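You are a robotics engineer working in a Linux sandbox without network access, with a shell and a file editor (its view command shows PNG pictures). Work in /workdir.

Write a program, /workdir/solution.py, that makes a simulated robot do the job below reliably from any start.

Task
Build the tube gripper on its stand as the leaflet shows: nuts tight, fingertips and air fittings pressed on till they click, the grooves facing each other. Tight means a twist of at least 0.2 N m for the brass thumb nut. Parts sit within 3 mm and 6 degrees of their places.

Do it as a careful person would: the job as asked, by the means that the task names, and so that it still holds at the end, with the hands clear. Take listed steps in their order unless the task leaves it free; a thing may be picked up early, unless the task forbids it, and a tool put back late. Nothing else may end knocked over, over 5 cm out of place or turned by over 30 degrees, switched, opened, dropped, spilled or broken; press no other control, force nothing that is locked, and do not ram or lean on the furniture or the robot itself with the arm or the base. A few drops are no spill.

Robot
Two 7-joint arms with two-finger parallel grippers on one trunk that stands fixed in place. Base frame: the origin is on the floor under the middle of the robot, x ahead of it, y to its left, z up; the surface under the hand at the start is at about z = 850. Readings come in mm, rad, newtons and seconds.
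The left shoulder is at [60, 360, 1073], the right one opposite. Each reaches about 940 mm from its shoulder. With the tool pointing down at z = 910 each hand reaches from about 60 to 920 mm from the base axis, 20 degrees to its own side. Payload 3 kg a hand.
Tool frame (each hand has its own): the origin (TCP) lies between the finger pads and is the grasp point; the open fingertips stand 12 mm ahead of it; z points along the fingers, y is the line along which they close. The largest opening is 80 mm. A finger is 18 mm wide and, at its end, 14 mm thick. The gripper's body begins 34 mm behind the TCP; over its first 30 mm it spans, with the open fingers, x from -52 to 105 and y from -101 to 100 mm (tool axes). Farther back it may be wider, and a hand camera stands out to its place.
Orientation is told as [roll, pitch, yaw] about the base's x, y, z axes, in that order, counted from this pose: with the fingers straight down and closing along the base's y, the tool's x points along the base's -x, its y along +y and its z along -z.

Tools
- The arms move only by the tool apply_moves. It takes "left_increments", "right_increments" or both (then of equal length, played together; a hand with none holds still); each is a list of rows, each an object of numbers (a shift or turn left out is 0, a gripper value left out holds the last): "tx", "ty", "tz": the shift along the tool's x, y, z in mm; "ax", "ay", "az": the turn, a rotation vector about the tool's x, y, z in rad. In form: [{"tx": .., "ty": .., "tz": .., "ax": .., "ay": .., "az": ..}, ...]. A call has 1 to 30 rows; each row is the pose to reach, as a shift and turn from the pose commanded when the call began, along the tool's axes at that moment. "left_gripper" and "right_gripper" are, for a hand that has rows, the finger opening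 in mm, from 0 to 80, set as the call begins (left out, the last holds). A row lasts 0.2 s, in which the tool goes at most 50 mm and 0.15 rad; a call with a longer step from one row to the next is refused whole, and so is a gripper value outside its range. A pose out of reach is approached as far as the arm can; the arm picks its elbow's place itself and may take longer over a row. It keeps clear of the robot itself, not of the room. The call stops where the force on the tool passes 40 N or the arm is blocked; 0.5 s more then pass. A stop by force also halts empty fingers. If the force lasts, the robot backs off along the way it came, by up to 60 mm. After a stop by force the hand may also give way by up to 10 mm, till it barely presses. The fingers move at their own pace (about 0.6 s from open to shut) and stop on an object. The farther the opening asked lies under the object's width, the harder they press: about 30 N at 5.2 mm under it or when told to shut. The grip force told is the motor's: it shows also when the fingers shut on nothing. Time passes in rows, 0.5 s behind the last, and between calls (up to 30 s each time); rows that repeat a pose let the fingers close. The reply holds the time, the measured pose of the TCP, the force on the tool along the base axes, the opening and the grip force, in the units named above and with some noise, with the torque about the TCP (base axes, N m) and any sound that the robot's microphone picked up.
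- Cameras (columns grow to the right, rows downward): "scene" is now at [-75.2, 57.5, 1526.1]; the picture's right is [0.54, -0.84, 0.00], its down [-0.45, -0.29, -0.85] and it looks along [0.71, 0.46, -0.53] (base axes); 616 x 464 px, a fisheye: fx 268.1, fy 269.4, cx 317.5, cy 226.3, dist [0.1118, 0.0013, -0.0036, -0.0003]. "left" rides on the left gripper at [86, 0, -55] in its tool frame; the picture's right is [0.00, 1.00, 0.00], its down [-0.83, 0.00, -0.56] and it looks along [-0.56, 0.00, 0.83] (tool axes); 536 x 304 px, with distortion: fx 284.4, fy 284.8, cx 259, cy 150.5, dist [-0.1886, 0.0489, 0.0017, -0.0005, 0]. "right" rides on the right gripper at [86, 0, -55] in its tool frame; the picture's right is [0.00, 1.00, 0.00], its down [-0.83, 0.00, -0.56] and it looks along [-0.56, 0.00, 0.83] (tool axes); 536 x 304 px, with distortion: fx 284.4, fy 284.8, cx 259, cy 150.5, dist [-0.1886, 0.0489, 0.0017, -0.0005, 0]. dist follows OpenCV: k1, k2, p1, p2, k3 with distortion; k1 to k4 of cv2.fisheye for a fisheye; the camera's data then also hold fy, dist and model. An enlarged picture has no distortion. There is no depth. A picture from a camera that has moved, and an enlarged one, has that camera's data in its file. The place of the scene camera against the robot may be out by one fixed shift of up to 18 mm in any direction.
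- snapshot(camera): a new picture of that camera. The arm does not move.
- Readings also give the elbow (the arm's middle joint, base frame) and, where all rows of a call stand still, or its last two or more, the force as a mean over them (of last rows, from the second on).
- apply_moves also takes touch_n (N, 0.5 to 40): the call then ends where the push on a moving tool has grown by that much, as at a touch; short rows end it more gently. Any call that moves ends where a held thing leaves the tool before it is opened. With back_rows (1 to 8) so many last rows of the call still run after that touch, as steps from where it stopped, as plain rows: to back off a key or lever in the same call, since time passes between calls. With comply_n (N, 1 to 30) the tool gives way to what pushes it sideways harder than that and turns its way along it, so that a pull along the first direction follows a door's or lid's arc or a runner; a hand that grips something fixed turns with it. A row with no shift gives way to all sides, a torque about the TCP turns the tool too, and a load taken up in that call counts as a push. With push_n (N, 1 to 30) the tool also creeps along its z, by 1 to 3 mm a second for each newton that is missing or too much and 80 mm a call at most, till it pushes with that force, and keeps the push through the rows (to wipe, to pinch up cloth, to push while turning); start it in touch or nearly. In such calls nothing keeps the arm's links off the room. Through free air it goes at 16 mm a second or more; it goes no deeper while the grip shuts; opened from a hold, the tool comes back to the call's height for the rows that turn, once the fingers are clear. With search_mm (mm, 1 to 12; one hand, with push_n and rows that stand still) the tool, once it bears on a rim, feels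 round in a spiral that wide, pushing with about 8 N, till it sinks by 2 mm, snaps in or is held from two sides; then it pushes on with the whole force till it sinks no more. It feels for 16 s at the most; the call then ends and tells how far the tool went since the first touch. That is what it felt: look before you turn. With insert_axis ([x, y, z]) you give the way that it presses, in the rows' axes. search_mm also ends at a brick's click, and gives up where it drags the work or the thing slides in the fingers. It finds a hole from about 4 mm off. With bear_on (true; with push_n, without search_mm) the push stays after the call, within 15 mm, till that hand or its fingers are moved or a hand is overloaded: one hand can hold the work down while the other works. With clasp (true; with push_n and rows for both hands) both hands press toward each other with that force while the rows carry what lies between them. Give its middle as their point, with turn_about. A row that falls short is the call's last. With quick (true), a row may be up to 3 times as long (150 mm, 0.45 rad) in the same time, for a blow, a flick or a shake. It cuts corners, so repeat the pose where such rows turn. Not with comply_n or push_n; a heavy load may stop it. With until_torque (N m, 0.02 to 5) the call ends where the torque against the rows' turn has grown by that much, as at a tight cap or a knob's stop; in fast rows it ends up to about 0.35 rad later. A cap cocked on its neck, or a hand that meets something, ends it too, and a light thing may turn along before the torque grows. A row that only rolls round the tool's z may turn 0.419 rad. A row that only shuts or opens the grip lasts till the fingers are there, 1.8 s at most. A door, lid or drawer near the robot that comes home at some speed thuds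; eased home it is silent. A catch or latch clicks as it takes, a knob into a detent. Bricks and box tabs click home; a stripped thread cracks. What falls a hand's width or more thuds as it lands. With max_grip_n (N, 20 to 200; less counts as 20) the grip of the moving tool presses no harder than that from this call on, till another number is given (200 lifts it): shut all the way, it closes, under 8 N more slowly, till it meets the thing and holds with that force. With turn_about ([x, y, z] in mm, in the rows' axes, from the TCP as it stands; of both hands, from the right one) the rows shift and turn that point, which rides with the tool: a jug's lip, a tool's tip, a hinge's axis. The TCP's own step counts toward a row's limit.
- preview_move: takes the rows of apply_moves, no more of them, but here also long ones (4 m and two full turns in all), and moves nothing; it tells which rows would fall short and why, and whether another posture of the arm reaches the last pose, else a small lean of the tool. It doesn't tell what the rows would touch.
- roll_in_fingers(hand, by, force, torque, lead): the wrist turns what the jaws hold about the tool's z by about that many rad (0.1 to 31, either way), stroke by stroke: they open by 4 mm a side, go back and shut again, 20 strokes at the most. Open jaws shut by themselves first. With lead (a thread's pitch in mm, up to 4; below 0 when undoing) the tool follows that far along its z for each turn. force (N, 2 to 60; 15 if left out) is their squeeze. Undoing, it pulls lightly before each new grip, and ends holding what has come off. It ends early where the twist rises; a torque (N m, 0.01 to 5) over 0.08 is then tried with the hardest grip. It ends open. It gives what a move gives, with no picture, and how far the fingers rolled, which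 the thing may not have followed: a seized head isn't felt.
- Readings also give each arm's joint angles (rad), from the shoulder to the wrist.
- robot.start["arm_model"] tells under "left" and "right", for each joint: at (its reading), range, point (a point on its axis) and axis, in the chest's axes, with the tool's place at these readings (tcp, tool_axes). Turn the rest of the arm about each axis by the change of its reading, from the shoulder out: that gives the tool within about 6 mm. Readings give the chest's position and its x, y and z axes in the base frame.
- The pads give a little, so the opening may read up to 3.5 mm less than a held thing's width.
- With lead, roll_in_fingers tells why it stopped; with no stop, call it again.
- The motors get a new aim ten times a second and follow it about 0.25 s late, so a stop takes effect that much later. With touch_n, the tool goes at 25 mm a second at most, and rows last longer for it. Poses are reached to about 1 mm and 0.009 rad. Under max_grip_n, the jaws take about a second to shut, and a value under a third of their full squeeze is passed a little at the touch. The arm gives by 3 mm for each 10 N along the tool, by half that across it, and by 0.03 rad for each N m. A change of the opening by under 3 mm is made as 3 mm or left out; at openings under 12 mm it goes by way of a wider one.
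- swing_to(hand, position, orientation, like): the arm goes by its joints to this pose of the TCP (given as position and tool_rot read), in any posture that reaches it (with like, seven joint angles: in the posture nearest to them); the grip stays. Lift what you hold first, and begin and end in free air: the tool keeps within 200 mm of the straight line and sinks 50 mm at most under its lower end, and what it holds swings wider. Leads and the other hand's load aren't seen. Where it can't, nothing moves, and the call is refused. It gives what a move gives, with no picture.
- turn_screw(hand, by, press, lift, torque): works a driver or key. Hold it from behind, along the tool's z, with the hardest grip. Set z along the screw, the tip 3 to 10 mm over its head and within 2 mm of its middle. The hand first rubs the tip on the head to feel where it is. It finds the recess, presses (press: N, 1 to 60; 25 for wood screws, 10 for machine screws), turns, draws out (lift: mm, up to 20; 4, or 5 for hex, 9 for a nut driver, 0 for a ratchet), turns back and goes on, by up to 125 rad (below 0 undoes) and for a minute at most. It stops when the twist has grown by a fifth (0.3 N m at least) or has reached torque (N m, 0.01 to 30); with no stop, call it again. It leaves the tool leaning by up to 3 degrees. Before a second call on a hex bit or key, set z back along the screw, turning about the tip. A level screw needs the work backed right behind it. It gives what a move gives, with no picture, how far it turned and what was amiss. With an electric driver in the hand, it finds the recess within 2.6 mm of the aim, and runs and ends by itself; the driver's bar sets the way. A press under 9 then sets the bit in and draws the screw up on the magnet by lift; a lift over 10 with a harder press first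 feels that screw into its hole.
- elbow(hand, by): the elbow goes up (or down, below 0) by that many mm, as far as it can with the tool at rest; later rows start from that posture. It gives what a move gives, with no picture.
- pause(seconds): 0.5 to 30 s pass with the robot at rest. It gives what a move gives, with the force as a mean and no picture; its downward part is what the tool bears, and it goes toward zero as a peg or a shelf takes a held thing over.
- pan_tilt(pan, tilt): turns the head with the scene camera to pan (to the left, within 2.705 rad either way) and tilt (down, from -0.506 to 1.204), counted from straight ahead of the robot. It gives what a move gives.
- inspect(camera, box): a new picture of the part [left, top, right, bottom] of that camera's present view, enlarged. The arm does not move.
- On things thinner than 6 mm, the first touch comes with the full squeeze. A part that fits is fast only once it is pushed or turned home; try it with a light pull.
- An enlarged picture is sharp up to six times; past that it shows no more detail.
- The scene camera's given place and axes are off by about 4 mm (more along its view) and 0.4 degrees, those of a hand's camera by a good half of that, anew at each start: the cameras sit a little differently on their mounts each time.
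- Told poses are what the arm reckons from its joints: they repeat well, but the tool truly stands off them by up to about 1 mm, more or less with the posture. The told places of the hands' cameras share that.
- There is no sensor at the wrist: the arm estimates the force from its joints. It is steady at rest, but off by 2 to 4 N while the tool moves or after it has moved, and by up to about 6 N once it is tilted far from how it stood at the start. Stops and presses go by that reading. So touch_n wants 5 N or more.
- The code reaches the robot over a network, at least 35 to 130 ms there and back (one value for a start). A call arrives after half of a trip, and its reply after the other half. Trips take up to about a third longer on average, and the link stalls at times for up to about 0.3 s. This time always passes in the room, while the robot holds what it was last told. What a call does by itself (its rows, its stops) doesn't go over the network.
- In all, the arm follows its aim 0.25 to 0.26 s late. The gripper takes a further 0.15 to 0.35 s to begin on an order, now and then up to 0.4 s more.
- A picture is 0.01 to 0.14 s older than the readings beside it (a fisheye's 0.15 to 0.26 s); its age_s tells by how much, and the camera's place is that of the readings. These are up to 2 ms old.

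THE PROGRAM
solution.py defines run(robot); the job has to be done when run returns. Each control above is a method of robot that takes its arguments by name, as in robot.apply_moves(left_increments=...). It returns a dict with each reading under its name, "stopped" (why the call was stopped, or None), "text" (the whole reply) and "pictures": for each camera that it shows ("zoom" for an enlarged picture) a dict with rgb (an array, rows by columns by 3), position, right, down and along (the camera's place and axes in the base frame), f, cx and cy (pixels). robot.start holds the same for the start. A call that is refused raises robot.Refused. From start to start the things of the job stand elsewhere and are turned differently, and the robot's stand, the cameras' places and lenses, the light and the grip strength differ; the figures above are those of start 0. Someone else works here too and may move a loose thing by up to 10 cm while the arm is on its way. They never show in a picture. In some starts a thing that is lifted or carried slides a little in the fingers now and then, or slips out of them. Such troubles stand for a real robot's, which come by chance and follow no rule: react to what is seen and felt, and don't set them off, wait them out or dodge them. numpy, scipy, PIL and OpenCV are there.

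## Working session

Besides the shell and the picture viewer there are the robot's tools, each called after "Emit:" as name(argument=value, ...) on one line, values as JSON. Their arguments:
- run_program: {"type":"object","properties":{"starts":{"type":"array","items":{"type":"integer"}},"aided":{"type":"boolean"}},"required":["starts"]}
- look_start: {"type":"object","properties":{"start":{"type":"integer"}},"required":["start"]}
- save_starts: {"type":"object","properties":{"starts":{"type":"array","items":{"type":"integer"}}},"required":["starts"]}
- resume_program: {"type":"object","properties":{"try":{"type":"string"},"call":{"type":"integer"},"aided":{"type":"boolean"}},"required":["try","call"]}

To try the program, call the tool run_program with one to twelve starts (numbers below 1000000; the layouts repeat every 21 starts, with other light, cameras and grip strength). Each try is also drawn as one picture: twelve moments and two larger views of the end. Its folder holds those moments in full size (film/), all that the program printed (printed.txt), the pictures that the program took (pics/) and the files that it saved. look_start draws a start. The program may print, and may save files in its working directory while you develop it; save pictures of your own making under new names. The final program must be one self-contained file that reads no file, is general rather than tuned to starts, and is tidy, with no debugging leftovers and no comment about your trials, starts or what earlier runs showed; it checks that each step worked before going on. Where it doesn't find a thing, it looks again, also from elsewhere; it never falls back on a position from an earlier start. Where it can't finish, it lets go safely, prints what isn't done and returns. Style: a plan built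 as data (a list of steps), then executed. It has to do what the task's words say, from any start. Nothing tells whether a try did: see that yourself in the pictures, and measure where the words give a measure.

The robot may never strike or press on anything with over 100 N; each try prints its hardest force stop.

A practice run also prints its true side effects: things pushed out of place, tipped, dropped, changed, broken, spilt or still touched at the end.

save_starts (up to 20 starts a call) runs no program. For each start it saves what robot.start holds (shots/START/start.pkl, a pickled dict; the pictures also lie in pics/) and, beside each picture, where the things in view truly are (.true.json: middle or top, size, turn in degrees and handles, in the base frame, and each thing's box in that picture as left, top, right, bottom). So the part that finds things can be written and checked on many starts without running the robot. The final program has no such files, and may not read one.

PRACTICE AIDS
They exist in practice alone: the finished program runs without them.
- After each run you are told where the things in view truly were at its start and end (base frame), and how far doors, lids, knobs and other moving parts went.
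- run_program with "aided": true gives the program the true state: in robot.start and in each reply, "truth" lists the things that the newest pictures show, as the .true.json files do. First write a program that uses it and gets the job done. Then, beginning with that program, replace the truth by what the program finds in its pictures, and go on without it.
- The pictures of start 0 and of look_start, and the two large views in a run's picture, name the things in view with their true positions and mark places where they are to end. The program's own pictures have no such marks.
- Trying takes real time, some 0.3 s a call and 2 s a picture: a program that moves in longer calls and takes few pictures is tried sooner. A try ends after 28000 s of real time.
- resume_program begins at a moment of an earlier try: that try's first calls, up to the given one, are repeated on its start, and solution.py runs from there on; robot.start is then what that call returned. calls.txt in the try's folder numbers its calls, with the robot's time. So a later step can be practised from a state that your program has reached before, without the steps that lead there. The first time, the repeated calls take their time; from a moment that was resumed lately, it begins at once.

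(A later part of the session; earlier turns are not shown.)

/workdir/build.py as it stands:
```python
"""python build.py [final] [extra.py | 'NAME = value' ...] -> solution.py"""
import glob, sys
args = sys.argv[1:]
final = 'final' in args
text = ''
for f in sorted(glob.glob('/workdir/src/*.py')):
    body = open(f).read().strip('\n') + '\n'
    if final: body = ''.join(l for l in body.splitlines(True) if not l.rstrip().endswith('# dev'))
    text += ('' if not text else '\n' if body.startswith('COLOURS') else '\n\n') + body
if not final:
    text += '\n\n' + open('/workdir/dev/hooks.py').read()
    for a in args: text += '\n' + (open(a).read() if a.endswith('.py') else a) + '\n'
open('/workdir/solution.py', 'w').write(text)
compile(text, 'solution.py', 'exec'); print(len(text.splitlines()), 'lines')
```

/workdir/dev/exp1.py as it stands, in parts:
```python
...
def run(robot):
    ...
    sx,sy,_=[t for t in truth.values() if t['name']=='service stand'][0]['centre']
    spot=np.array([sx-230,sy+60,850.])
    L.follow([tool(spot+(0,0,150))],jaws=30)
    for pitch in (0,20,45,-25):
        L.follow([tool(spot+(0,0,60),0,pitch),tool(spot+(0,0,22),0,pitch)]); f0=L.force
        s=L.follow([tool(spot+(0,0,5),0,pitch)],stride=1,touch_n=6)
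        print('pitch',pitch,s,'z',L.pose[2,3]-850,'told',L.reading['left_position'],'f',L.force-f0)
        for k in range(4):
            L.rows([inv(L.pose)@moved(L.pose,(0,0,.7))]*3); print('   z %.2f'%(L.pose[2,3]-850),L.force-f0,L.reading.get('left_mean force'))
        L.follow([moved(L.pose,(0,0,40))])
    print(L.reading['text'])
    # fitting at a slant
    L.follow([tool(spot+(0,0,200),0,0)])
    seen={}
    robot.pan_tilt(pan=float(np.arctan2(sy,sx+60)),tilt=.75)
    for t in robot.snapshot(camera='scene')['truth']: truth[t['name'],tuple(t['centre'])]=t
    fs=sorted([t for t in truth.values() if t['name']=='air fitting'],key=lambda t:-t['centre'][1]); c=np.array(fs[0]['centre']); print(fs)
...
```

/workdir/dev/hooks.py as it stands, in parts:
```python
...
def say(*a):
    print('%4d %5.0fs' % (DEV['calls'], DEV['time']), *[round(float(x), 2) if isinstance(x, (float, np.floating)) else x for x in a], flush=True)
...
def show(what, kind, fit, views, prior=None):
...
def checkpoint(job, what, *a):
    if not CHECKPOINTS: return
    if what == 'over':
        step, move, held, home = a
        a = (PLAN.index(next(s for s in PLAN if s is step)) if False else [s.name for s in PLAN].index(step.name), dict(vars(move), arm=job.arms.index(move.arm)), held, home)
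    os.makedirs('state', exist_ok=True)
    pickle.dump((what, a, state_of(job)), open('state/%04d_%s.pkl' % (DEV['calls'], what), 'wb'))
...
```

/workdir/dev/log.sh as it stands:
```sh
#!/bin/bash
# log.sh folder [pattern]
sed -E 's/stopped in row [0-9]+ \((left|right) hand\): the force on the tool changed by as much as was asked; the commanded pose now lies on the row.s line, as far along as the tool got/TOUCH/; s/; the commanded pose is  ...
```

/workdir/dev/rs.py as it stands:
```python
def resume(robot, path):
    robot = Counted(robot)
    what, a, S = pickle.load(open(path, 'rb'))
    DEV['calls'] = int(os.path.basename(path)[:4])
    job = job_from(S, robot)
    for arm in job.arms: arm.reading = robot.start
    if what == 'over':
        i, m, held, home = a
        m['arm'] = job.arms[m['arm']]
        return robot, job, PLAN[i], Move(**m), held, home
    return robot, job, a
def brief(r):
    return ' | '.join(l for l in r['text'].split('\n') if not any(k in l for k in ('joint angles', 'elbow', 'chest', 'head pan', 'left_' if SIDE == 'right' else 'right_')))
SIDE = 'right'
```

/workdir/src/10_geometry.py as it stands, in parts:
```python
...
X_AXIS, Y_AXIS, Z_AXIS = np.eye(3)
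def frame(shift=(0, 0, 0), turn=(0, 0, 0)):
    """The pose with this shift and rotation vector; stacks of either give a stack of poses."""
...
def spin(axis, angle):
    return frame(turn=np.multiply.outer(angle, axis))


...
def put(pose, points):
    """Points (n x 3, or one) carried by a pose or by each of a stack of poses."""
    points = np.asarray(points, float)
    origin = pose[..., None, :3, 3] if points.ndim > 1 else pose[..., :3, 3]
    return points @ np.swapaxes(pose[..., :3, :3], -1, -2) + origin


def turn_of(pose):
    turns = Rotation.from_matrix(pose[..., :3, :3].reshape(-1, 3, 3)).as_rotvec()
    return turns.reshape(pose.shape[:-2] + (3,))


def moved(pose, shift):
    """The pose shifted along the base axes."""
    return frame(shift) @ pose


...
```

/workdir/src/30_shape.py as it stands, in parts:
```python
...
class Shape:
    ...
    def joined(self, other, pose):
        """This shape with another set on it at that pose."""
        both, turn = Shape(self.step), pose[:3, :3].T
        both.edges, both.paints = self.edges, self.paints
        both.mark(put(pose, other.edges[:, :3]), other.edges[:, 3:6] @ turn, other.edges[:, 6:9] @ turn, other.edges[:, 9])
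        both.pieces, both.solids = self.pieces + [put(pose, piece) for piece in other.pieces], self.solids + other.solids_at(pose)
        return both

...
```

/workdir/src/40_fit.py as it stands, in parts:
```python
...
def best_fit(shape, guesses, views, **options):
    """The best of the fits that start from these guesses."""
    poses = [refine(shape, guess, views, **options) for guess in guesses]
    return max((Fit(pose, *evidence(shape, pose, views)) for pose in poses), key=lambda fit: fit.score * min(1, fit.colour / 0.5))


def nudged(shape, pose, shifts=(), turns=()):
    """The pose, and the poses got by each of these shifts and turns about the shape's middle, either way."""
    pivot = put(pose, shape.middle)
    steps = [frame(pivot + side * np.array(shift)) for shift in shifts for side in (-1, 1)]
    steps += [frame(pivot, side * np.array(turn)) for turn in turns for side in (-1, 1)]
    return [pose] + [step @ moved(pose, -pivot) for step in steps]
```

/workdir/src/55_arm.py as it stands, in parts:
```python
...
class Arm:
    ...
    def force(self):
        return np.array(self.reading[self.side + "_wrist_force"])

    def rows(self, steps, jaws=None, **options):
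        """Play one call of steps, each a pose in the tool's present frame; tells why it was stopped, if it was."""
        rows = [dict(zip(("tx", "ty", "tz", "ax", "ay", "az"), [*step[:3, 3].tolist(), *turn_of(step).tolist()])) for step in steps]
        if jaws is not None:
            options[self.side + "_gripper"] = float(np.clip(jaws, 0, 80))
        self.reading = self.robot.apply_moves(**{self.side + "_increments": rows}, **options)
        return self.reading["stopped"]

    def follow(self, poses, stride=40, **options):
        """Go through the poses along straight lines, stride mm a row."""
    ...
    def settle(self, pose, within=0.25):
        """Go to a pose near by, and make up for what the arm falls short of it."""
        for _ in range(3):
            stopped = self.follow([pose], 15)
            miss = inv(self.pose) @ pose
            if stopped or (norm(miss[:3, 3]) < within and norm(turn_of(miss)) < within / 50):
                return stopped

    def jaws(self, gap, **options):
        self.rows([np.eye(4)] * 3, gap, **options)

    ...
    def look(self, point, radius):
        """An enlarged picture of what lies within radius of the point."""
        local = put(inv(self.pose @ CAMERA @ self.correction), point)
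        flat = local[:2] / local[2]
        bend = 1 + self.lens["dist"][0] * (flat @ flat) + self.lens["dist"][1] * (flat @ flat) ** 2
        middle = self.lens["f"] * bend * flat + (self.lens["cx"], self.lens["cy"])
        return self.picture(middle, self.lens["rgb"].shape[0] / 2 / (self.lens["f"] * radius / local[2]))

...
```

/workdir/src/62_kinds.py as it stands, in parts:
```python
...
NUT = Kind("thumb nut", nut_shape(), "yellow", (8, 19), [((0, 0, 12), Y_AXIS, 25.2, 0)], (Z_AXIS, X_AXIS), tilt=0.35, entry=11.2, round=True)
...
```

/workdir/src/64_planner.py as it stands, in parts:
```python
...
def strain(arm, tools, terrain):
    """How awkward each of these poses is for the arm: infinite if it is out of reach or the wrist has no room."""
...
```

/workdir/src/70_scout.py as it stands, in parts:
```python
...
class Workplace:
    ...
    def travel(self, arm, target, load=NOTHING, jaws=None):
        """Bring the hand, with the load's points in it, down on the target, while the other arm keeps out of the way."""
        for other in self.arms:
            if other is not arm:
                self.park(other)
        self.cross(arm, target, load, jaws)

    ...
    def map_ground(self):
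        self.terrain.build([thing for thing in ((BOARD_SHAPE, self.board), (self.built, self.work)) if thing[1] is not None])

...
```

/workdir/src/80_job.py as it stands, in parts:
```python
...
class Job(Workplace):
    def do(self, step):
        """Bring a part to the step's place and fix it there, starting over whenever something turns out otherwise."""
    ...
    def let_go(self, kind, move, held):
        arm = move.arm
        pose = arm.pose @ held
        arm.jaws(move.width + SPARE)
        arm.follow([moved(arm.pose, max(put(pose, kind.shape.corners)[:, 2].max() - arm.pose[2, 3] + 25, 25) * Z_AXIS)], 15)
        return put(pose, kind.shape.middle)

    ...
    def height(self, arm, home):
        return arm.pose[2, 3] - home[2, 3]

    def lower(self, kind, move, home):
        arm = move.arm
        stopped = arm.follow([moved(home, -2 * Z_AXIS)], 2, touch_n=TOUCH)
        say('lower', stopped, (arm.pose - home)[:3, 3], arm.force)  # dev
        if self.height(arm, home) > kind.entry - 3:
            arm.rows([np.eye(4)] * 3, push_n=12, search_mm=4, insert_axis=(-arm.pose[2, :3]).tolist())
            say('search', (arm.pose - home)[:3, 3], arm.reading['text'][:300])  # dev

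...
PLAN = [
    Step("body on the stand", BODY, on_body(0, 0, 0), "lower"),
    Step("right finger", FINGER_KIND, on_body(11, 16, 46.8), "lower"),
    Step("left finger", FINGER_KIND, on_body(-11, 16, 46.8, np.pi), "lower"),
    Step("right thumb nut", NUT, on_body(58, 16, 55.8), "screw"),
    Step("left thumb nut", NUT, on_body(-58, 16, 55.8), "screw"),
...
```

```bash
cd /workdir && sed -n '290,300p' runs/016_start2/calls.txt; cat > /tmp/x1.py <<'EOF'
def run(robot):
    robot, job, step, move, held, home = resume(robot, '/workdir/runs/013_start2/state/0203_over.pkl')
    arm = move.arm
    a = arm.pose
    tq = lambda: np.array(arm.reading['right_torque'])
    ang = lambda: turn_of(inv(a) @ arm.pose)[2]
    def roll(by, n, **k): return arm.rows(spin(Z_AXIS, by * np.minimum(np.arange(1, n + 2), n) / n), **k)
    def nut():
        r = robot.snapshot(camera='right')
        T = r['truth']; T = T if isinstance(T, list) else [t for v in T.values() for t in v]
        return [{k: v for k, v in t.items() if k not in ('box', 'size', 'name')} for t in T if 'nut' in str(t.get('name', t)) and t['middle'][2] > 900]
    say(str(robot.snapshot(camera='right')['truth'])[:600])
    say(nut())
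    for T in (0.1, 0.2, 0.25, 0.3, 0.4, 0.6):
        arm.reading = robot.roll_in_fingers(hand='right', by=1.5, force=30, torque=T, lead=1.0)
        say(T, ang(), (arm.pose - a)[:3, 3], arm.reading['text'].split('fingers rolled')[1].replace('\n', ' | '), nut())
        arm.jaws(33); arm.settle(a)
    for k in range(3):
        arm.jaws(0); roll(1.8, 5); arm.jaws(33); roll(-1.8, 5); say(nut())
EOF
python build.py dev/rs.py /tmp/x1.py
```

```text
290 466.2 s apply_moves
291 467.6 s apply_moves
292 469.6 s apply_moves
293 471.2 s apply_moves
294 474.5 s apply_moves
295 476.1 s apply_moves
296 478.2 s apply_moves
297 480.1 s apply_moves
298 481.2 s apply_moves
299 483.2 s apply_moves
300 484.9 s apply_moves
1523 lines
```

Emit:
resume_program(try="016_start2", call=296, aided=true)

```text
start 2: the program crashed; ended at 479 s after 2 calls; force stops 0; side effects: none; picture: runs/017_start2/film.png
truly, at the start (base frame, mm): service stand middle [676.0, 143.0, 873.0], turned -93.0 degrees; gripper body middle [747.0, 385.0, 891.0], turned 73.0 degrees; gripper finger middle [607.0, 344.0, 885.0], turned 59.0 degrees; jaw sensor middle [547.0, 27.0, 879.0], turned -43.0 degrees; gripper finger middle [593.0, 281.0, 885.0], turned -31.0 degrees; jaw sensor middle [621.0, -252.0, 871.0], turned 56.0 degrees; grooved fingertip middle [684.0, -13.0, 869.0], turned 35.0 degrees; brass thumb nut middle [769.0, -47.0, 866.0], turned 77.0 degrees; air fitting middle [558.0, 109.0, 865.0], turned 161.0 degrees; grooved fingertip middle [641.0, -105.0, 869.0], turned 54.0 degrees; brass thumb nut middle [787.0, 146.0, 866.0], turned 4.0 degrees; air fitting middle [577.0, -174.0, 857.0], turned -107.0 degrees; blank tube middle [571.0, 576.0, 905.0], turned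 -90.0 degrees; gripper kit board middle [668.0, 143.0, 860.0], turned -93.0 degrees; sample tube middle [571.0, 628.0, 905.0], turned -90.0 degrees; glass test tube middle [597.0, 627.0, 905.0], turned -90.0 degrees
truly, at the end (base frame, mm): service stand middle [677.0, 143.0, 873.0], turned -93.0 degrees; gripper body middle [673.0, 143.0, 908.0], turned -93.0 degrees; gripper finger middle [687.0, 104.0, 949.0], turned -93.0 degrees; jaw sensor middle [548.0, 27.0, 879.0], turned -43.0 degrees; gripper finger middle [691.0, 182.0, 949.0], turned 88.0 degrees; jaw sensor middle [621.0, -252.0, 871.0], turned 56.0 degrees; grooved fingertip middle [684.0, -13.0, 869.0], turned 35.0 degrees; brass thumb nut middle [686.0, 85.0, 939.0], turned 82.0 degrees; air fitting middle [559.0, 111.0, 865.0], turned 74.0 degrees; grooved fingertip middle [642.0, -105.0, 869.0], turned 54.0 degrees; brass thumb nut middle [787.0, 146.0, 866.0], turned 4.0 degrees; gripper kit board middle [668.0, 143.0, 860.0], turned -93.0 degrees; gripper leaflet middle [933.0, 161.0, 983.0], turned -89.0 degrees; blank tube middle [571.0, 576.0, 905.0], turned -90.0 degrees; sample tube middle [571.0, 628.0, 905.0], turned -90.0 degrees; glass test tube middle [597.0, 627.0, 905.0], turned -90.0 degrees
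 204     0s [{'name': 'service stand', 'centre': [677.0, 143.0, 873.0], 'size': [190.0, 115.0, 30.0], 'yaw': -93.0, 'tilt': 0, 'foot_top_z': [858.0, 888.0]}, {'name': 'gripper body', 'centre': [673.0, 143.0, 908.0], 'size': [144.0, 76.0, 67.0], 'yaw': -93.0, 'tilt': 0, 'foot_top_z': [875.0, 942.0]}, {'name': 'gripper finger', 'centre': [687.0, 104.0, 949.0], 'size': [56.0, 18.0, 54.0], 'yaw': -93.0, 'tilt': 0, 'foot_top_z': [922.0, 976.0]}, {'name': 'jaw sensor', 'centre': [548.0, 27.0, 879.0], 'size': [14.0, 14.0, 43.0], 'yaw': -43.0, 'tilt': 0, 'foot_top_z': [858.0, 901.0]}, {'name': 'gripper finger', '
Traceback (most recent call last):
  File "solution.py", line 1516, in run
    say(nut())
        ~~~^^
  File "solution.py", line 1514, in nut
    return [{k: v for k, v in t.items() if k not in ('box', 'size', 'name')} for t in T if 'nut' in str(t.get('name', t)) and t['middle'][2] > 900]
                                                                                                                              ~^^^^^^^^^^
KeyError: 'middle'
```

```bash
cd /workdir && python - <<'EOF'
s=open('/tmp/x1.py').read()
s=s.replace("t['middle'][2]","t['centre'][2]").replace("    say(str(robot.snapshot(camera='right')['truth'])[:600])\n","").replace("{k: v for k, v in t.items() if k not in ('box', 'size', 'name')}","(t['yaw'], t['centre'][2], [k for k in t if k not in ('name','centre','size','yaw','tilt','foot_top_z')])")
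open('/tmp/x1.py','w').write(s)
EOF
python build.py dev/rs.py /tmp/x1.py
```

```text
1522 lines
```

Emit:
resume_program(try="016_start2", call=296, aided=true)

```text
start 2: the program ran to its end; ended at 611 s after 52 calls; force stops 0; side effects: none; picture: runs/018_start2/film.png
truly, at the start (base frame, mm): service stand middle [676.0, 143.0, 873.0], turned -93.0 degrees; gripper body middle [747.0, 385.0, 891.0], turned 73.0 degrees; gripper finger middle [607.0, 344.0, 885.0], turned 59.0 degrees; jaw sensor middle [547.0, 27.0, 879.0], turned -43.0 degrees; gripper finger middle [593.0, 281.0, 885.0], turned -31.0 degrees; jaw sensor middle [621.0, -252.0, 871.0], turned 56.0 degrees; grooved fingertip middle [684.0, -13.0, 869.0], turned 35.0 degrees; brass thumb nut middle [769.0, -47.0, 866.0], turned 77.0 degrees; air fitting middle [558.0, 109.0, 865.0], turned 161.0 degrees; grooved fingertip middle [641.0, -105.0, 869.0], turned 54.0 degrees; brass thumb nut middle [787.0, 146.0, 866.0], turned 4.0 degrees; air fitting middle [577.0, -174.0, 857.0], turned -107.0 degrees; blank tube middle [571.0, 576.0, 905.0], turned -90.0 degrees; gripper kit board middle [668.0, 143.0, 860.0], turned -93.0 degrees; sample tube middle [571.0, 628.0, 905.0], turned -90.0 degrees; glass test tube middle [597.0, 627.0, 905.0], turned -90.0 degrees
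truly, at the end (base frame, mm): service stand middle [677.0, 143.0, 873.0], turned -93.0 degrees; gripper body middle [673.0, 143.0, 908.0], turned -93.0 degrees; gripper finger middle [687.0, 104.0, 949.0], turned -94.0 degrees; jaw sensor middle [548.0, 27.0, 879.0], turned -43.0 degrees; gripper finger middle [691.0, 181.0, 949.0], turned 88.0 degrees; jaw sensor middle [621.0, -252.0, 871.0], turned 56.0 degrees; grooved fingertip middle [684.0, -13.0, 869.0], turned 35.0 degrees; brass thumb nut middle [685.0, 85.0, 939.0], turned 59.0 degrees; air fitting middle [559.0, 111.0, 865.0], turned 74.0 degrees; grooved fingertip middle [642.0, -105.0, 869.0], turned 54.0 degrees; brass thumb nut middle [787.0, 147.0, 866.0], turned 4.0 degrees; gripper kit board middle [669.0, 143.0, 860.0], turned -93.0 degrees; gripper leaflet middle [933.0, 161.0, 983.0], turned -89.0 degrees; blank tube middle [571.0, 576.0, 905.0], turned -90.0 degrees; sample tube middle [571.0, 628.0, 905.0], turned -90.0 degrees; glass test tube middle [597.0, 627.0, 905.0], turned -90.0 degrees
 204     0s [(82.0, 939.0, [])]
 206   490s 0.1 0.01 [ 0.1  0.  -0.4] : 0.0 | strokes: 2 | stopped: the twist at the wrist rose to the torque asked for [(84.0, 939.0, [])]
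 212   508s 0.2 0.32 [ 0.6 -0.5 -0.4] : 0.035 | strokes: 2 | stopped: the twist at the wrist rose to the torque asked for [(76.0, 939.0, [])]
 218   526s 0.25 0.45 [-1.4  0.   0.1] : 0.384 | strokes: 2 | stopped: the twist at the wrist rose to the torque asked for [(68.0, 939.0, [])]
 224   546s 0.3 0.57 [-0.8 -0.4  0.5] : 0.506 | strokes: 2 | stopped: the twist at the wrist rose to the torque asked for [(64.0, 939.0, [])]
 230   568s 0.4 1.54 [-2.8 -1.6  0.2] : 1.501 | strokes: 3 [(63.0, 939.0, [])]
 236   584s 0.6 1.51 [-2.3 -0.6 -0.3] : 1.501 | strokes: 2 [(62.0, 939.0, [])]
 245   597s [(62.0, 939.0, [])]
 250   604s [(60.0, 939.0, [])]
 255   611s [(59.0, 939.0, [])]
```

```bash
cd /workdir && grep -ho "grasp_force: [0-9.]*" -r runs/*/printed.txt | sort | uniq -c | sort -k3 -n | tail -5; grep -h -i "grip" runs/00[4-9]*/printed.txt | head -20 | cut -c1-200; cat runs/018_start2/calls.txt | tail -3; ls -la --time-style=full-iso runs/016_start2/solution.py runs/016_start2/film.png runs/015_start2/solution.py runs/015_start2/film.png
```

```text
      1 grasp_force: 4.5
      1 grasp_force: 28.6
      1 grasp_force: 30.3
      2 grasp_force: 33.5
      1 grasp_force: 33.6
[{'name': 'service stand', 'centre': [604.0, 52.0, 873.0], 'size': [190.0, 115.0, 30.0], 'yaw': -91.0, 'tilt': 0, 'foot_top_z': [858.0, 888.0]}, {'name': 'gripper body', 'centre': [648.0, 242.0, 891.0
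[{'name': 'service stand', 'centre': [604.0, 52.0, 873.0], 'size': [190.0, 115.0, 30.0], 'yaw': -91.0, 'tilt': 0, 'foot_top_z': [858.0, 888.0]}, {'name': 'gripper body', 'centre': [648.0, 242.0, 891.0
346 609.4 s apply_moves
347 611.2 s apply_moves
348 611.3 s snapshot
-rw-r--r-- 1 agent agent 1236436 1970-01-01 00:00:00.000000000 +0000 runs/015_start2/film.png
-rw-r--r-- 1 agent agent   78396 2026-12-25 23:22:32.900193145 +0000 runs/015_start2/solution.py
-rw-r--r-- 1 agent agent 1259064 1970-01-01 00:00:00.000000000 +0000 runs/016_start2/film.png
-rw-r--r-- 1 agent agent   78598 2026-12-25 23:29:18.441369525 +0000 runs/016_start2/solution.py
```

```bash
cd /workdir && cat > /tmp/x1.py <<'EOF'
def screw(self, kind, move, home):
    arm = move.arm
    self.lower(kind, move, home)
    self.let_go(kind, move, inv(move.grasp))
    place = self.work @ self.step.place
    mids = np.array([place @ frame((0, 0, 20)) @ spin(Z_AXIS, a) @ spin(Y_AXIS, np.pi) for a in (0, np.pi)])
    costs = [strain(arm, m @ spin(Z_AXIS, np.linspace(-0.9, 0.9, 5)), self.terrain).max() for m in mids]
    a = mids[np.argmin(costs)] @ spin(Z_AXIS, -0.9)
    self.travel(arm, moved(a, 25 * Z_AXIS)); arm.follow([a], 10)
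    def roll(by, n, **k): return arm.rows(spin(Z_AXIS, by * np.minimum(np.arange(1, n + 2), n) / n), **k)
    pose = moved(place, 7 * Z_AXIS)
    for r in range(10):
        arm.settle(a)
        v = arm.look(put(place, (0, 0, 12)), 22)
        fit = best_fit(NUT.shape, nudged(NUT.shape, pose, [1.5 * Z_AXIS]), [v], slack=(0.02, 1, 2, .01, .01, .01), axes=arm.pose[:3, :3], reaches=(1.5, 1, 0.7, 0.5, 0.4))
        show('nut', NUT, fit, [v], pose)
        sunk, pose = pose[2, 3] - fit.pose[2, 3], fit.pose
        if r and sunk < 0.4: break
        for k in range(4):
            arm.jaws(0); roll(1.8, 5); arm.jaws(33); roll(-1.8, 5)
    arm.jaws(0); say('proof', roll(0.9, 9, until_torque=0.22))
def press(self, kind, move, home):
    arm = move.arm
    self.lower(kind, move, home)
    f0 = arm.force[2]
    for k in range(24):
        arm.rows([frame(-0.8 * arm.pose[2, :3])] * 3)
        f = arm.reading[arm.side + '_mean force']
        say('push', self.height(arm, home), np.round(f, 1), arm.gap)
        if f[2] - f0 > 30 or 'heard' in arm.reading['text']: break
    arm.rows([frame(4 * arm.pose[2, :3])] * 3)
Job.screw, Job.press = screw, press
def run(robot):
    robot, job, step, move, held, home = resume(robot, '/workdir/runs/013_start2/state/0203_over.pkl')
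    job.step = step
    job.screw(step.kind, move, home); job.let_go(step.kind, move, held)
    job.built = job.built.joined(step.kind.shape, step.place); job.map_ground()
    for i in range(4, 11):
        checkpoint(job, 'step', i); say('=====', PLAN[i].name); job.step = PLAN[i]
        job.do(PLAN[i])
EOF
python build.py dev/rs.py /tmp/x1.py
```

```text
1544 lines
```

Emit:
resume_program(try="013_start2", call=203)

```text
start 2: the program crashed; ended at 1169 s after 588 calls; force stops 0; side effects: none; picture: runs/019_start2/film.png
truly, at the start (base frame, mm): service stand middle [676.0, 143.0, 873.0], turned -93.0 degrees; gripper body middle [747.0, 385.0, 891.0], turned 73.0 degrees; gripper finger middle [607.0, 344.0, 885.0], turned 59.0 degrees; jaw sensor middle [547.0, 27.0, 879.0], turned -43.0 degrees; gripper finger middle [593.0, 281.0, 885.0], turned -31.0 degrees; jaw sensor middle [621.0, -252.0, 871.0], turned 56.0 degrees; grooved fingertip middle [684.0, -13.0, 869.0], turned 35.0 degrees; brass thumb nut middle [769.0, -47.0, 866.0], turned 77.0 degrees; air fitting middle [558.0, 109.0, 865.0], turned 161.0 degrees; grooved fingertip middle [641.0, -105.0, 869.0], turned 54.0 degrees; brass thumb nut middle [787.0, 146.0, 866.0], turned 4.0 degrees; air fitting middle [577.0, -174.0, 857.0], turned -107.0 degrees; blank tube middle [571.0, 576.0, 905.0], turned -90.0 degrees; gripper kit board middle [668.0, 143.0, 860.0], turned -93.0 degrees; sample tube middle [571.0, 628.0, 905.0], turned -90.0 degrees; glass test tube middle [597.0, 627.0, 905.0], turned -90.0 degrees
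truly, at the end (base frame, mm): service stand middle [677.0, 143.0, 873.0], turned -93.0 degrees; gripper body middle [673.0, 143.0, 908.0], turned -93.0 degrees; gripper finger middle [687.0, 103.0, 949.0], turned -93.0 degrees; jaw sensor middle [548.0, 27.0, 879.0], turned -43.0 degrees; gripper finger middle [691.0, 181.0, 949.0], turned 88.0 degrees; jaw sensor middle [621.0, -252.0, 871.0], turned 56.0 degrees; grooved fingertip middle [688.0, 129.0, 975.0], turned -93.0 degrees; brass thumb nut middle [685.0, 84.0, 939.0], turned 59.0 degrees; air fitting middle [559.0, 111.0, 865.0], turned 74.0 degrees; grooved fingertip middle [690.0, 155.0, 975.0], turned 86.0 degrees; brass thumb nut middle [692.0, 200.0, 939.0], turned 101.0 degrees; air fitting middle [577.0, -174.0, 857.0], turned -107.0 degrees; gripper kit board middle [669.0, 143.0, 860.0], turned -93.0 degrees; blank tube middle [571.0, 576.0, 905.0], turned -90.0 degrees; sample tube middle [571.0, 628.0, 905.0], turned -90.0 degrees; glass test tube middle [597.0, 627.0, 905.0], turned -90.0 degrees
 score 47 col 0.73 at [ 576.6 -173.3  858.3] up [ 1.    0.01 -0.02] low 851.1
 718  1083s likely air fitting []
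 720  1092s CROSS None [-2.4   0.85  2.44  2.27 -0.51  1.58  0.22] [-0.2  -0.58 -0.07  2.3  -0.04  1.42 -0.26]
 721  1094s CROSS None [-2.48  1.01  2.2   2.31 -0.76  1.28  0.01] [-0.45 -0.48 -0.17  2.36  0.11  1.02 -0.66]
 727  1100s CROSS None [-2.43  1.08  2.47  2.47 -0.68  1.34  0.33] [-0.21 -0.78 -0.08  2.52  0.02  1.11 -0.28]
 733  1108s CROSS None [-1.85  0.13  2.21  1.96 -0.07  1.35  0.39] [ 0.24 -0.08  0.07  1.96  0.04  1.35  0.3 ]
 742  1117s CROSS None [-2.05  0.27  2.07  2.   -0.23  1.39  0.11] [-0.07 -0.12 -0.02  2.01 -0.01  1.35 -0.08]
 751  1125s CROSS None [-2.38  0.86  2.43  2.26 -0.52  1.59  0.23] [-0.2  -0.58 -0.07  2.3  -0.04  1.42 -0.26]
 752  1127s CROSS None [-2.43  1.09  2.45  2.46 -0.69  1.36  0.3 ] [-0.22 -0.77 -0.09  2.51  0.03  1.11 -0.3 ]
 758  1136s CROSS None [-1.64  0.61  2.54  2.33 -0.63  1.21  1.16] [ 0.53 -0.5   0.2   2.37 -0.12  1.05  0.76]
 764  1142s CROSS None [-1.53 -0.26  2.01  1.71  0.28  1.41  0.42] [0.47 0.13 0.13 1.72 0.04 1.38 0.59]
 773  1151s CROSS None [-1.69  0.4   2.09  2.06 -0.3   1.4   0.53] [ 0.19 -0.17  0.06  2.07  0.04  1.34  0.24]
 781  1154s survey [667.26 144.16 857.99] -2.96 0.66 97619
 781  1154s likely air fitting [(0.57, [577.0, -173.0]), (0.03, [938.0, 537.0])]
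 782  1160s CROSS None [-1.68 -0.32  1.97  2.12  0.35  1.03 -0.16] [ 0.27  0.13  0.08  2.13 -0.    0.98  0.09]
 783  1161s CROSS None [-1.69 -0.34  1.99  2.14  0.38  0.99 -0.18] [ 0.27  0.15  0.08  2.15 -0.    0.94  0.09]
 790  1169s CROSS None [-2.01 -0.2   2.34  2.2   0.09  0.74 -2.33] [ 0.27  0.14  0.08  2.2  -0.13  0.73 -2.18]
 791  1169s examine right air fitting share 0.73 score 37 col 0.75 at [ 576.5 -173.3  858.1] up [ 1.    0.01 -0.02] low 850.9
 791  1169s likely air fitting [(0.03, [938.0, 537.0])]
Traceback (most recent call last):
  File "solution.py", line 1543, in run
    job.do(PLAN[i])
    ~~~~~~^^^^^^^^^
  File "solution.py", line 1262, in do
    for pose in self.sightings(kind, hint):
                ~~~~~~~~~~~~~~^^^^^^^^^^^^
  File "solution.py", line 1232, in sightings
    raise Stuck(f"found no {kind.name} that a hand could take")
<run_path>.Stuck: found no air fitting that a hand could take
```

```bash
cd /workdir; dev/log.sh 019_start2 | grep -v -E "likely|pregrasp|descent"
```

```text
 204 296s lower TOUCH [-0.36 0.13 7.34] [0.7 -1.1 0.5]
 208 304s CROSS None [0.18 0.98 0.84 1. -0.68 1.4 -1.56] [0.57 0.83 0.09 1.01 -0.07 1.3 -1.78]
 209 305s CROSS None [0.18 1. 0.83 1.02 -0.68 1.37 -1.55] [0.56 0.84 0.09 1.05 -0.07 1.26 -1.78]
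 214 309s nut thumb nut 0.74 score 45 col 0.92 at [685.5 84.9 946.1] up [0. 0. 1.] low 938.0 d [-0.37 -0.44 0.8 ] [-0.3 -0.2 0. ] deg
 234 342s nut thumb nut 0.71 score 42 col 0.92 at [685.9 85.3 945. ] up [0.01 0. 1. ] low 936.9 d [0.36 0.41 -1.09] [-0.2 -0. -0. ] deg
 254 374s nut thumb nut 0.75 score 46 at [686.1 85.6 943.7] up [0.01 0. 1. ] low 935.6 d [0.19 0.23 -1.29] [-0. -0. -0.] deg
 274 404s nut thumb nut 0.79 score 52 col 0.92 at [685.9 85.3 942.4] up [0.01 0.01 1. ] low 934.3 d [-0.21 -0.25 -1.26] [-0.1 -0. 0. ] deg
 294 435s nut thumb nut 0.78 score 50 col 0.92 at [686.2 85.7 941.5] up [0.01 0.01 1. ] low 933.5 d [0.33 0.39 -0.88] [0.1 -0.1 0. ] deg
 314 466s nut thumb nut 0.74 score 45 at [686.3 85.8 940. ] up [0.01 0.01 1. ] low 931.9 d [0.06 0.07 -1.52] [-0.1 0. -0. ] deg
 334 497s nut thumb nut 0.76 score 49 col 0.92 at [685.6 85.1 940. ] up [0.01 0. 1. ] low 931.9 d [-0.62 -0.72 -0.03] [0.1 0.1 0. ] deg
 336 500s proof stopped in row 3 (right hand): the torque grew by the amount asked
 338 503s ===== left thumb nut
 339 504s CROSS None [0.2 0.97 0.81 0.99 -0.64 1.4 -1.47] [0.57 0.82 0.09 1.02 -0.06 1.3 -1.68]
 341 513s CROSS None [-0.91 -0.65 0.45 2.29 0.28 1.46 -0.57] [-0.2 -0.58 -0.07 2.3 -0.04 1.42 -0.26]
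 354 531s examine left thumb nut 0.75 score 49 col 0.96 at [785.9 147.2 867.6] up [-0.01 -0.01 1. ] low 859.5
 354 531s move left rest width 25.2 tcp in part [-1.5 0. 21.7] pick [14. -160.] put [15. -30.] to [432. 90. 850.] up [0. 0. 1.] cpu 5 mem 164
 366 552s in hand thumb nut 0.67 score 39 at [431.2 89.7 873. ] up [0. -0.01 1. ] low 865.0 d [-0.1 0.42 -0.14] [-0.2 0.1 -0. ] deg
 380 570s examine left thumb nut 0.75 score 50 col 0.84 at [431.9 90.1 859.4] up [-0. 0. 1.] low 851.4
 380 570s move left final width 25.2 tcp in part [-0. 0. 18.] pick [-0. -45.] put [0. -47.] to [691. 201. 930.] up [-0. -0. 1.] cpu 7 mem 164
 393 593s work 0.68 score 433 at [675.3 143.5 917.1] up [0. -0. 1.] low 858.7 d [-0.56 -0.35 0.03] [-0.1 0. -0.4] deg
 395 594s in hand thumb nut 0.78 score 51 col 0.93 at [690.3 200.7 959.6] up [0.01 0. 1. ] low 951.5 d [-0.09 -0.01 -0.37] [-0.1 -0.4 0. ] deg
 397 598s lower TOUCH [0.16 0.18 6.12] [-0.7 1. 1. ]
 406 607s nut thumb nut 0.78 score 51 at [690.8 201.1 945.1] up [0. -0. 1.] low 937.1 d [0.25 0.28 -0.26] [-0.1 -0. 0. ] deg
 426 638s nut thumb nut 0.74 score 46 at [690.8 201.1 944.2] up [0. -0. 1.] low 936.2 d [0.01 0.01 -0.84] [0. 0.1 -0. ] deg
 446 668s nut thumb nut 0.79 score 52 at [690.8 201.2 943. ] up [-0. -0. 1.] low 935.0 d [0.04 0.04 -1.2 ] [0.1 0. -0. ] deg
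 466 699s nut thumb nut 0.78 score 50 at [690.5 200.8 941.5] up [-0. -0.01 1. ] low 933.5 d [-0.35 -0.4 -1.52] [-0. 0.1 0. ] deg
 486 729s nut thumb nut 0.74 score 46 col 0.92 at [690.9 201.2 939.9] up [-0. -0. 1.] low 931.9 d [0.37 0.42 -1.59] [0. -0.1 -0. ] deg
 506 760s nut thumb nut 0.80 score 53 at [690.6 200.9 939.2] up [-0. -0. 1.] low 931.2 d [-0.27 -0.3 -0.75] [0.1 -0.1 -0. ] deg
 526 791s nut thumb nut 0.78 score 50 at [690.9 201.3 939. ] up [0. -0. 1.] low 931.0 d [0.31 0.36 -0.19] [-0.1 -0. 0. ] deg
 528 796s proof None
 530 799s ===== right fingertip
 534 812s CROSS None [-0.1 0.81 0.88 1.38 -0.6 1.34 0.29] [0.44 0.61 0.09 1.4 -0.06 1.23 0.02]
 541 821s CROSS None [-0.26 0.97 1.16 1.41 -0.99 1.3 -1.92] [0.44 0.59 0.09 1.47 -0.14 1.01 -2.3 ]
 542 821s examine right fingertip 0.92 score 74 at [683.6 -12.6 870.4] up [-0. 0. 1.] low 859.3
 542 821s move left final width 20.0 tcp in part [-4. 0. 22.] pick [0. 35.] put [-0. -93.] to [687. 130. 964.] up [0. -0. 1.] cpu 12 mem 164
 543 824s CROSS None [-0.25 0.93 1.19 1.37 -0.94 1.36 -1.94] [0.44 0.56 0.09 1.42 -0.13 1.1 -2.31]
 545 831s CROSS None [-2.38 0.87 2.42 2.27 -0.53 1.59 0.24] [-0.2 -0.58 -0.07 2.3 -0.04 1.42 -0.26]
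 556 853s CROSS None [-0.37 0.66 0.92 1.57 -0.56 1.19 -0.96] [0.28 0.46 0.07 1.59 -0.03 1.09 -1.26]
 557 853s work 0.79 score 434 at [675.1 142.4 917.1] up [0. -0. 1.] low 858.6 d [-0.17 -1.1 0. ] [-0. 0. -0.6] deg
 559 855s in hand fingertip 0.87 score 77 at [686.2 128.6 997.3] up [0. -0.01 1. ] low 986.3 d [-0.37 0.23 0.28] [-0. 0.1 0.4] deg
 563 860s lower TOUCH [0.13 0.09 11.56] [-0.4 0.1 0.2]
 564 864s search [-0.47 0.79 4.46] time: 864.1
left_position: [688.0, 132.4, 989.9]
left_tool_rot: [0.004, 0.0, -1.633]
left_wrist_force: [0.6, 0.7, 1.8]
left_mean force: [-0.46, 1.98, 6.95]
left_torque: [-0.12, -0.1, 0.06]
left_finger_gap: 19.6
left_grasp_force: 32.9
left_joint angles: [-0.408, 0.648, 0.937, 1.653, -0.569, 1.133, -0
 565 865s push 4.46 [0.3 0.5 3.2] 19.6
 566 867s push 4.46 [-0.2 0.9 5.3] 19.6
 567 868s push 4.46 [-0.7 1.2 7.1] 19.6
 568 869s push 4.46 [-0.6 1.1 7.2] 19.6
 569 870s push 4.46 [-1.2 1.5 9.1] 19.6
 570 872s push 4.36 [-1.6 1.8 10.9] 19.6
 571 873s push 3.96 [-2. 2.1 12.3] 19.6
 572 874s push 3.86 [-2.2 2.2 12.8] 19.6
 573 875s SOUND heard: snap
 573 875s push 0.06 [-0.8 1.4 8.6] 19.6
 576 879s ===== left fingertip
 578 886s CROSS None [-1.04 -0.71 0.55 2.29 0.35 1.49 -0.64] [-0.2 -0.58 -0.07 2.3 -0.04 1.42 -0.26]
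 580 892s CROSS None [-1.99 -0.51 2.29 1.78 0.42 1.15 -0.11] [0.34 0.36 0.09 1.79 -0.02 1.09 0.17]
 587 900s CROSS None [-2.1 -0.44 2.45 1.85 0.25 0.89 -2.37] [0.34 0.35 0.08 1.85 -0.14 0.89 -2.11]
 588 900s examine right fingertip 0.80 score 62 col 0.87 at [641.5 -103.9 870.4] up [-0.01 0.01 1. ] low 859.3
 588 900s move left final width 20.0 tcp in part [0. 0. 22.] pick [-1. -126.] put [-0. -93.] to [688. 155. 964.] up [-0. 0. 1.] cpu 15 mem 164
 589 903s CROSS None [-2.07 -0.39 2.4 1.81 0.22 0.98 -2.35] [0.34 0.3 0.09 1.81 -0.13 0.97 -2.13]
 591 910s CROSS None [-2.4 0.85 2.43 2.26 -0.51 1.58 0.21] [-0.2 -0.58 -0.07 2.3 -0.04 1.42 -0.26]
 593 918s CROSS None [0.12 0.97 0.92 1.2 -0.73 1.32 -1.21] [0.59 0.73 0.11 1.26 -0.07 1.16 -1.49]
 594 920s CROSS None [0.1 1.04 0.9 1.25 -0.79 1.21 -1.18] [0.59 0.81 0.11 1.3 -0.08 1.04 -1.49]
 601 928s CROSS None [0.12 0.92 0.96 1.15 -0.71 1.41 -1.22] [0.6 0.69 0.11 1.19 -0.06 1.26 -1.49]
 602 932s CROSS None [-0.45 0.66 0.98 1.58 -0.57 1.21 -0.99] [0.26 0.43 0.06 1.61 -0.03 1.1 -1.3 ]
 603 933s CROSS None [-0.45 0.67 0.97 1.59 -0.58 1.19 -0.99] [0.26 0.44 0.06 1.62 -0.03 1.08 -1.3 ]
 604 933s work 0.78 score 439 at [675. 142.2 922.2] up [0. -0. 1.] low 858.6 d [-0.1 -0.21 0.01] [-0. 0. 0.1] deg
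 606 935s in hand fingertip 0.93 score 58 at [688. 155.4 997. ] up [0.01 0. 1. ] low 985.9 d [-0.23 0.47 0.85] [0.6 -0.2 0. ] deg
 610 940s lower TOUCH [0.44 0.49 12.34] [0.7 0.5 0.1]
 611 944s search [0.04 1.19 5.44] time: 944.4
left_position: [689.7, 154.8, 990.9]
left_tool_rot: [-0.009, -0.017, -1.632]
left_wrist_force: [0.5, -0.3, 1.0]
left_mean force: [0.6, 2.07, 7.22]
left_torque: [-0.05, -0.06, 0.07]
left_finger_gap: 19.4
left_grasp_force: 33.0
left_joint angles: [-0.478, 0.649, 0.97, 1.672, -0.562, 1.134,
 612 946s push 5.44 [0.5 -0.2 2.7] 19.4
 613 947s push 5.44 [0.2 0.1 4.9] 19.4
 614 948s push 5.44 [-0.3 0.4 6.9] 19.4
 615 949s push 5.44 [-0.8 0.7 8.8] 19.4
 616 950s push 5.34 [-0.7 0.6 8.8] 19.4
 617 952s push 5.34 [-1.2 1. 10.7] 19.4
 618 953s push 4.94 [-1.6 1.2 12.2] 19.4
 619 954s push 4.64 [-1.7 1.3 12.6] 19.4
 620 956s SOUND heard: snap
 620 956s push 0.94 [-0.6 0.4 7.8] 19.4
 623 959s ===== right air fitting
 624 963s CROSS None [-0.45 0.19 0.94 2.06 -0.14 1.07 0.31] [0.36 0.11 0.1 2.07 0.01 1.06 0.2 ]
 625 964s CROSS None [-0.4 0.26 0.9 2.1 -0.23 0.98 0.37] [0.36 0.16 0.1 2.11 0. 0.96 0.2 ]
 632 972s CROSS None [-0.74 0.49 1.28 2.12 -0.69 0.94 -1.69] [0.36 0.15 0.1 2.17 -0.14 0.77 -2.06]
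 633 972s examine left air fitting 0.71 score 35 col 0.73 at [558.1 111.7 866.3] up [1. -0. -0.03] low 859.0
 635 980s CROSS None [-2.39 0.86 2.43 2.27 -0.52 1.59 0.23] [-0.2 -0.58 -0.07 2.3 -0.04 1.42 -0.26]
 636 986s CROSS None [-1.88 -0.2 2.2 2.13 0.2 1. -0.06] [0.27 0.12 0.08 2.13 -0. 0.99 0.09]
 637 987s CROSS None [-1.89 -0.24 2.2 2.15 0.24 0.97 -0.09] [0.27 0.15 0.08 2.15 -0. 0.94 0.09]
 644 995s CROSS None [-2.09 -0.18 2.42 2.21 0.06 0.73 -2.31] [0.27 0.14 0.08 2.21 -0.13 0.74 -2.18]
 645 995s examine right air fitting 0.76 score 41 col 0.73 at [576.7 -173.2 858.4] up [1. -0. -0.02] low 851.1
 647 1003s CROSS None [-2.4 0.85 2.43 2.27 -0.51 1.59 0.21] [-0.2 -0.58 -0.07 2.3 -0.04 1.42 -0.26]
 648 1007s CROSS None [-2.33 0.98 1.95 1.99 -0.81 1.34 -0.22] [-0.63 -0.16 -0.21 2.04 0.22 1.07 -0.93]
 654 1015s CROSS None [-2.42 1.09 2.46 2.48 -0.69 1.34 0.34] [-0.2 -0.77 -0.08 2.52 0.02 1.1 -0.27]
 660 1022s CROSS None [-1.88 0.32 2.05 2.02 -0.27 1.39 0.28] [0.04 -0.14 0.01 2.03 0.01 1.35 0.05]
 669 1030s CROSS None [-1.85 0.27 1.64 1.87 -0.3 1.41 -0.13] [-0.26 -0.01 -0.08 1.88 -0.03 1.36 -0.33]
 678 1039s CROSS None [-2.42 0.83 2.44 2.26 -0.5 1.58 0.21] [-0.2 -0.58 -0.07 2.3 -0.04 1.42 -0.26]
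 679 1041s CROSS None [-2.43 1.09 2.46 2.47 -0.69 1.36 0.32] [-0.21 -0.78 -0.08 2.52 0.02 1.11 -0.29]
 686 1051s CROSS None [-1.42 0.2 2.43 2.02 -0.43 1.14 1.17] [0.7 -0.15 0.23 2.03 -0.23 1.09 1.02]
 692 1057s CROSS None [-1.84 -0.58 2.34 1.23 0.45 1.58 0.55] [0.65 0.46 0.14 1.24 0.01 1.51 0.78]
 701 1066s CROSS None [-1.62 0. 2.12 1.87 0.05 1.36 0.48] [0.38 0. 0.11 1.87 0.05 1.36 0.48]
 709 1069s survey [667.31 145.19 857.99] -2.85 0.62 82180
 710 1075s CROSS None [-1.87 -0.26 2.19 2.14 0.27 0.96 -0.11] [0.27 0.15 0.08 2.15 -0. 0.94 0.09]
 717 1083s CROSS None [-2.12 -0.18 2.45 2.21 0.06 0.73 -2.32] [0.27 0.14 0.08 2.2 -0.13 0.74 -2.18]
 718 1083s examine right air fitting 0.81 score 47 col 0.73 at [576.6 -173.3 858.3] up [1. 0.01 -0.02] low 851.1
 720 1092s CROSS None [-2.4 0.85 2.44 2.27 -0.51 1.58 0.22] [-0.2 -0.58 -0.07 2.3 -0.04 1.42 -0.26]
 721 1094s CROSS None [-2.48 1.01 2.2 2.31 -0.76 1.28 0.01] [-0.45 -0.48 -0.17 2.36 0.11 1.02 -0.66]
 727 1100s CROSS None [-2.43 1.08 2.47 2.47 -0.68 1.34 0.33] [-0.21 -0.78 -0.08 2.52 0.02 1.11 -0.28]
 733 1108s CROSS None [-1.85 0.13 2.21 1.96 -0.07 1.35 0.39] [0.24 -0.08 0.07 1.96 0.04 1.35 0.3 ]
 742 1117s CROSS None [-2.05 0.27 2.07 2. -0.23 1.39 0.11] [-0.07 -0.12 -0.02 2.01 -0.01 1.35 -0.08]
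 751 1125s CROSS None [-2.38 0.86 2.43 2.26 -0.52 1.59 0.23] [-0.2 -0.58 -0.07 2.3 -0.04 1.42 -0.26]
 752 1127s CROSS None [-2.43 1.09 2.45 2.46 -0.69 1.36 0.3 ] [-0.22 -0.77 -0.09 2.51 0.03 1.11 -0.3 ]
 758 1136s CROSS None [-1.64 0.61 2.54 2.33 -0.63 1.21 1.16] [0.53 -0.5 0.2 2.37 -0.12 1.05 0.76]
 764 1142s CROSS None [-1.53 -0.26 2.01 1.71 0.28 1.41 0.42] [0.47 0.13 0.13 1.72 0.04 1.38 0.59]
 773 1151s CROSS None [-1.69 0.4 2.09 2.06 -0.3 1.4 0.53] [0.19 -0.17 0.06 2.07 0.04 1.34 0.24]
 781 1154s survey [667.26 144.16 857.99] -2.96 0.66 97619
 782 1160s CROSS None [-1.68 -0.32 1.97 2.12 0.35 1.03 -0.16] [0.27 0.13 0.08 2.13 -0. 0.98 0.09]
 783 1161s CROSS None [-1.69 -0.34 1.99 2.14 0.38 0.99 -0.18] [0.27 0.15 0.08 2.15 -0. 0.94 0.09]
 790 1169s CROSS None [-2.01 -0.2 2.34 2.2 0.09 0.74 -2.33] [0.27 0.14 0.08 2.2 -0.13 0.73 -2.18]
 791 1169s examine right air fitting 0.73 score 37 col 0.75 at [576.5 -173.3 858.1] up [1. 0.01 -0.02] low 850.9
Traceback (most recent call last):
 File "solution.py", line 1543, in run
 job.do(PLAN[i])
 ~~~~~~^^^^^^^^^
 File "solution.py", line 1262, in do
 for pose in self.sightings(kind, hint):
 ~~~~~~~~~~~~~~^^^^^^^^^^^^
 File "solution.py", line 1232, in sightings
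 raise Stuck(f"found no {kind.name} that a hand could take")
<run_path>.Stuck: found no air fitting that a hand could take
```

```bash
cd /workdir && cp /tmp/x1.py /tmp/x_full.py && cat > /tmp/x1.py <<'EOF'
def run(robot):
    robot, job, step, move, held, home = resume(robot, '/workdir/runs/013_start2/state/0203_over.pkl')
    arm = move.arm
    a = arm.pose
    ang = lambda: np.degrees(turn_of(inv(a) @ arm.pose)[2])
    def roll(by, n, **k): return arm.rows(spin(Z_AXIS, by * np.minimum(np.arange(1, n + 2), n) / n), **k)
    def nut():
        T = robot.snapshot(camera='right')['truth']
        return [t['yaw'] for t in T if 'nut' in t['name'] and t['centre'][2] > 900][0]
    def tq(n=8):
        out = []
        for _ in range(n): out.append(robot.pause(seconds=0.5)['right_torque'][2])
        return np.array(out)
    t = tq(); say('open', t.mean(), t.std())
    arm.jaws(0)
    t = tq(); say('shut', t.mean(), t.std(), nut())
    for k in range(12):
        roll(0.05, 1); t0 = arm.reading['right_torque'][2]; t = tq(); say(ang(), nut(), t0, t.mean(), t)
    arm.jaws(33); t = tq(); say('open', t.mean(), t.std(), nut())
    arm.jaws(0); t = tq(); say('shut', t.mean(), t.std(), nut())
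    for k in range(5):
        roll(-0.04, 1); t0 = arm.reading['right_torque'][2]; t = tq(); say(ang(), nut(), t0, t.mean(), t)
EOF
python build.py dev/rs.py /tmp/x1.py
```

```text
1526 lines
```

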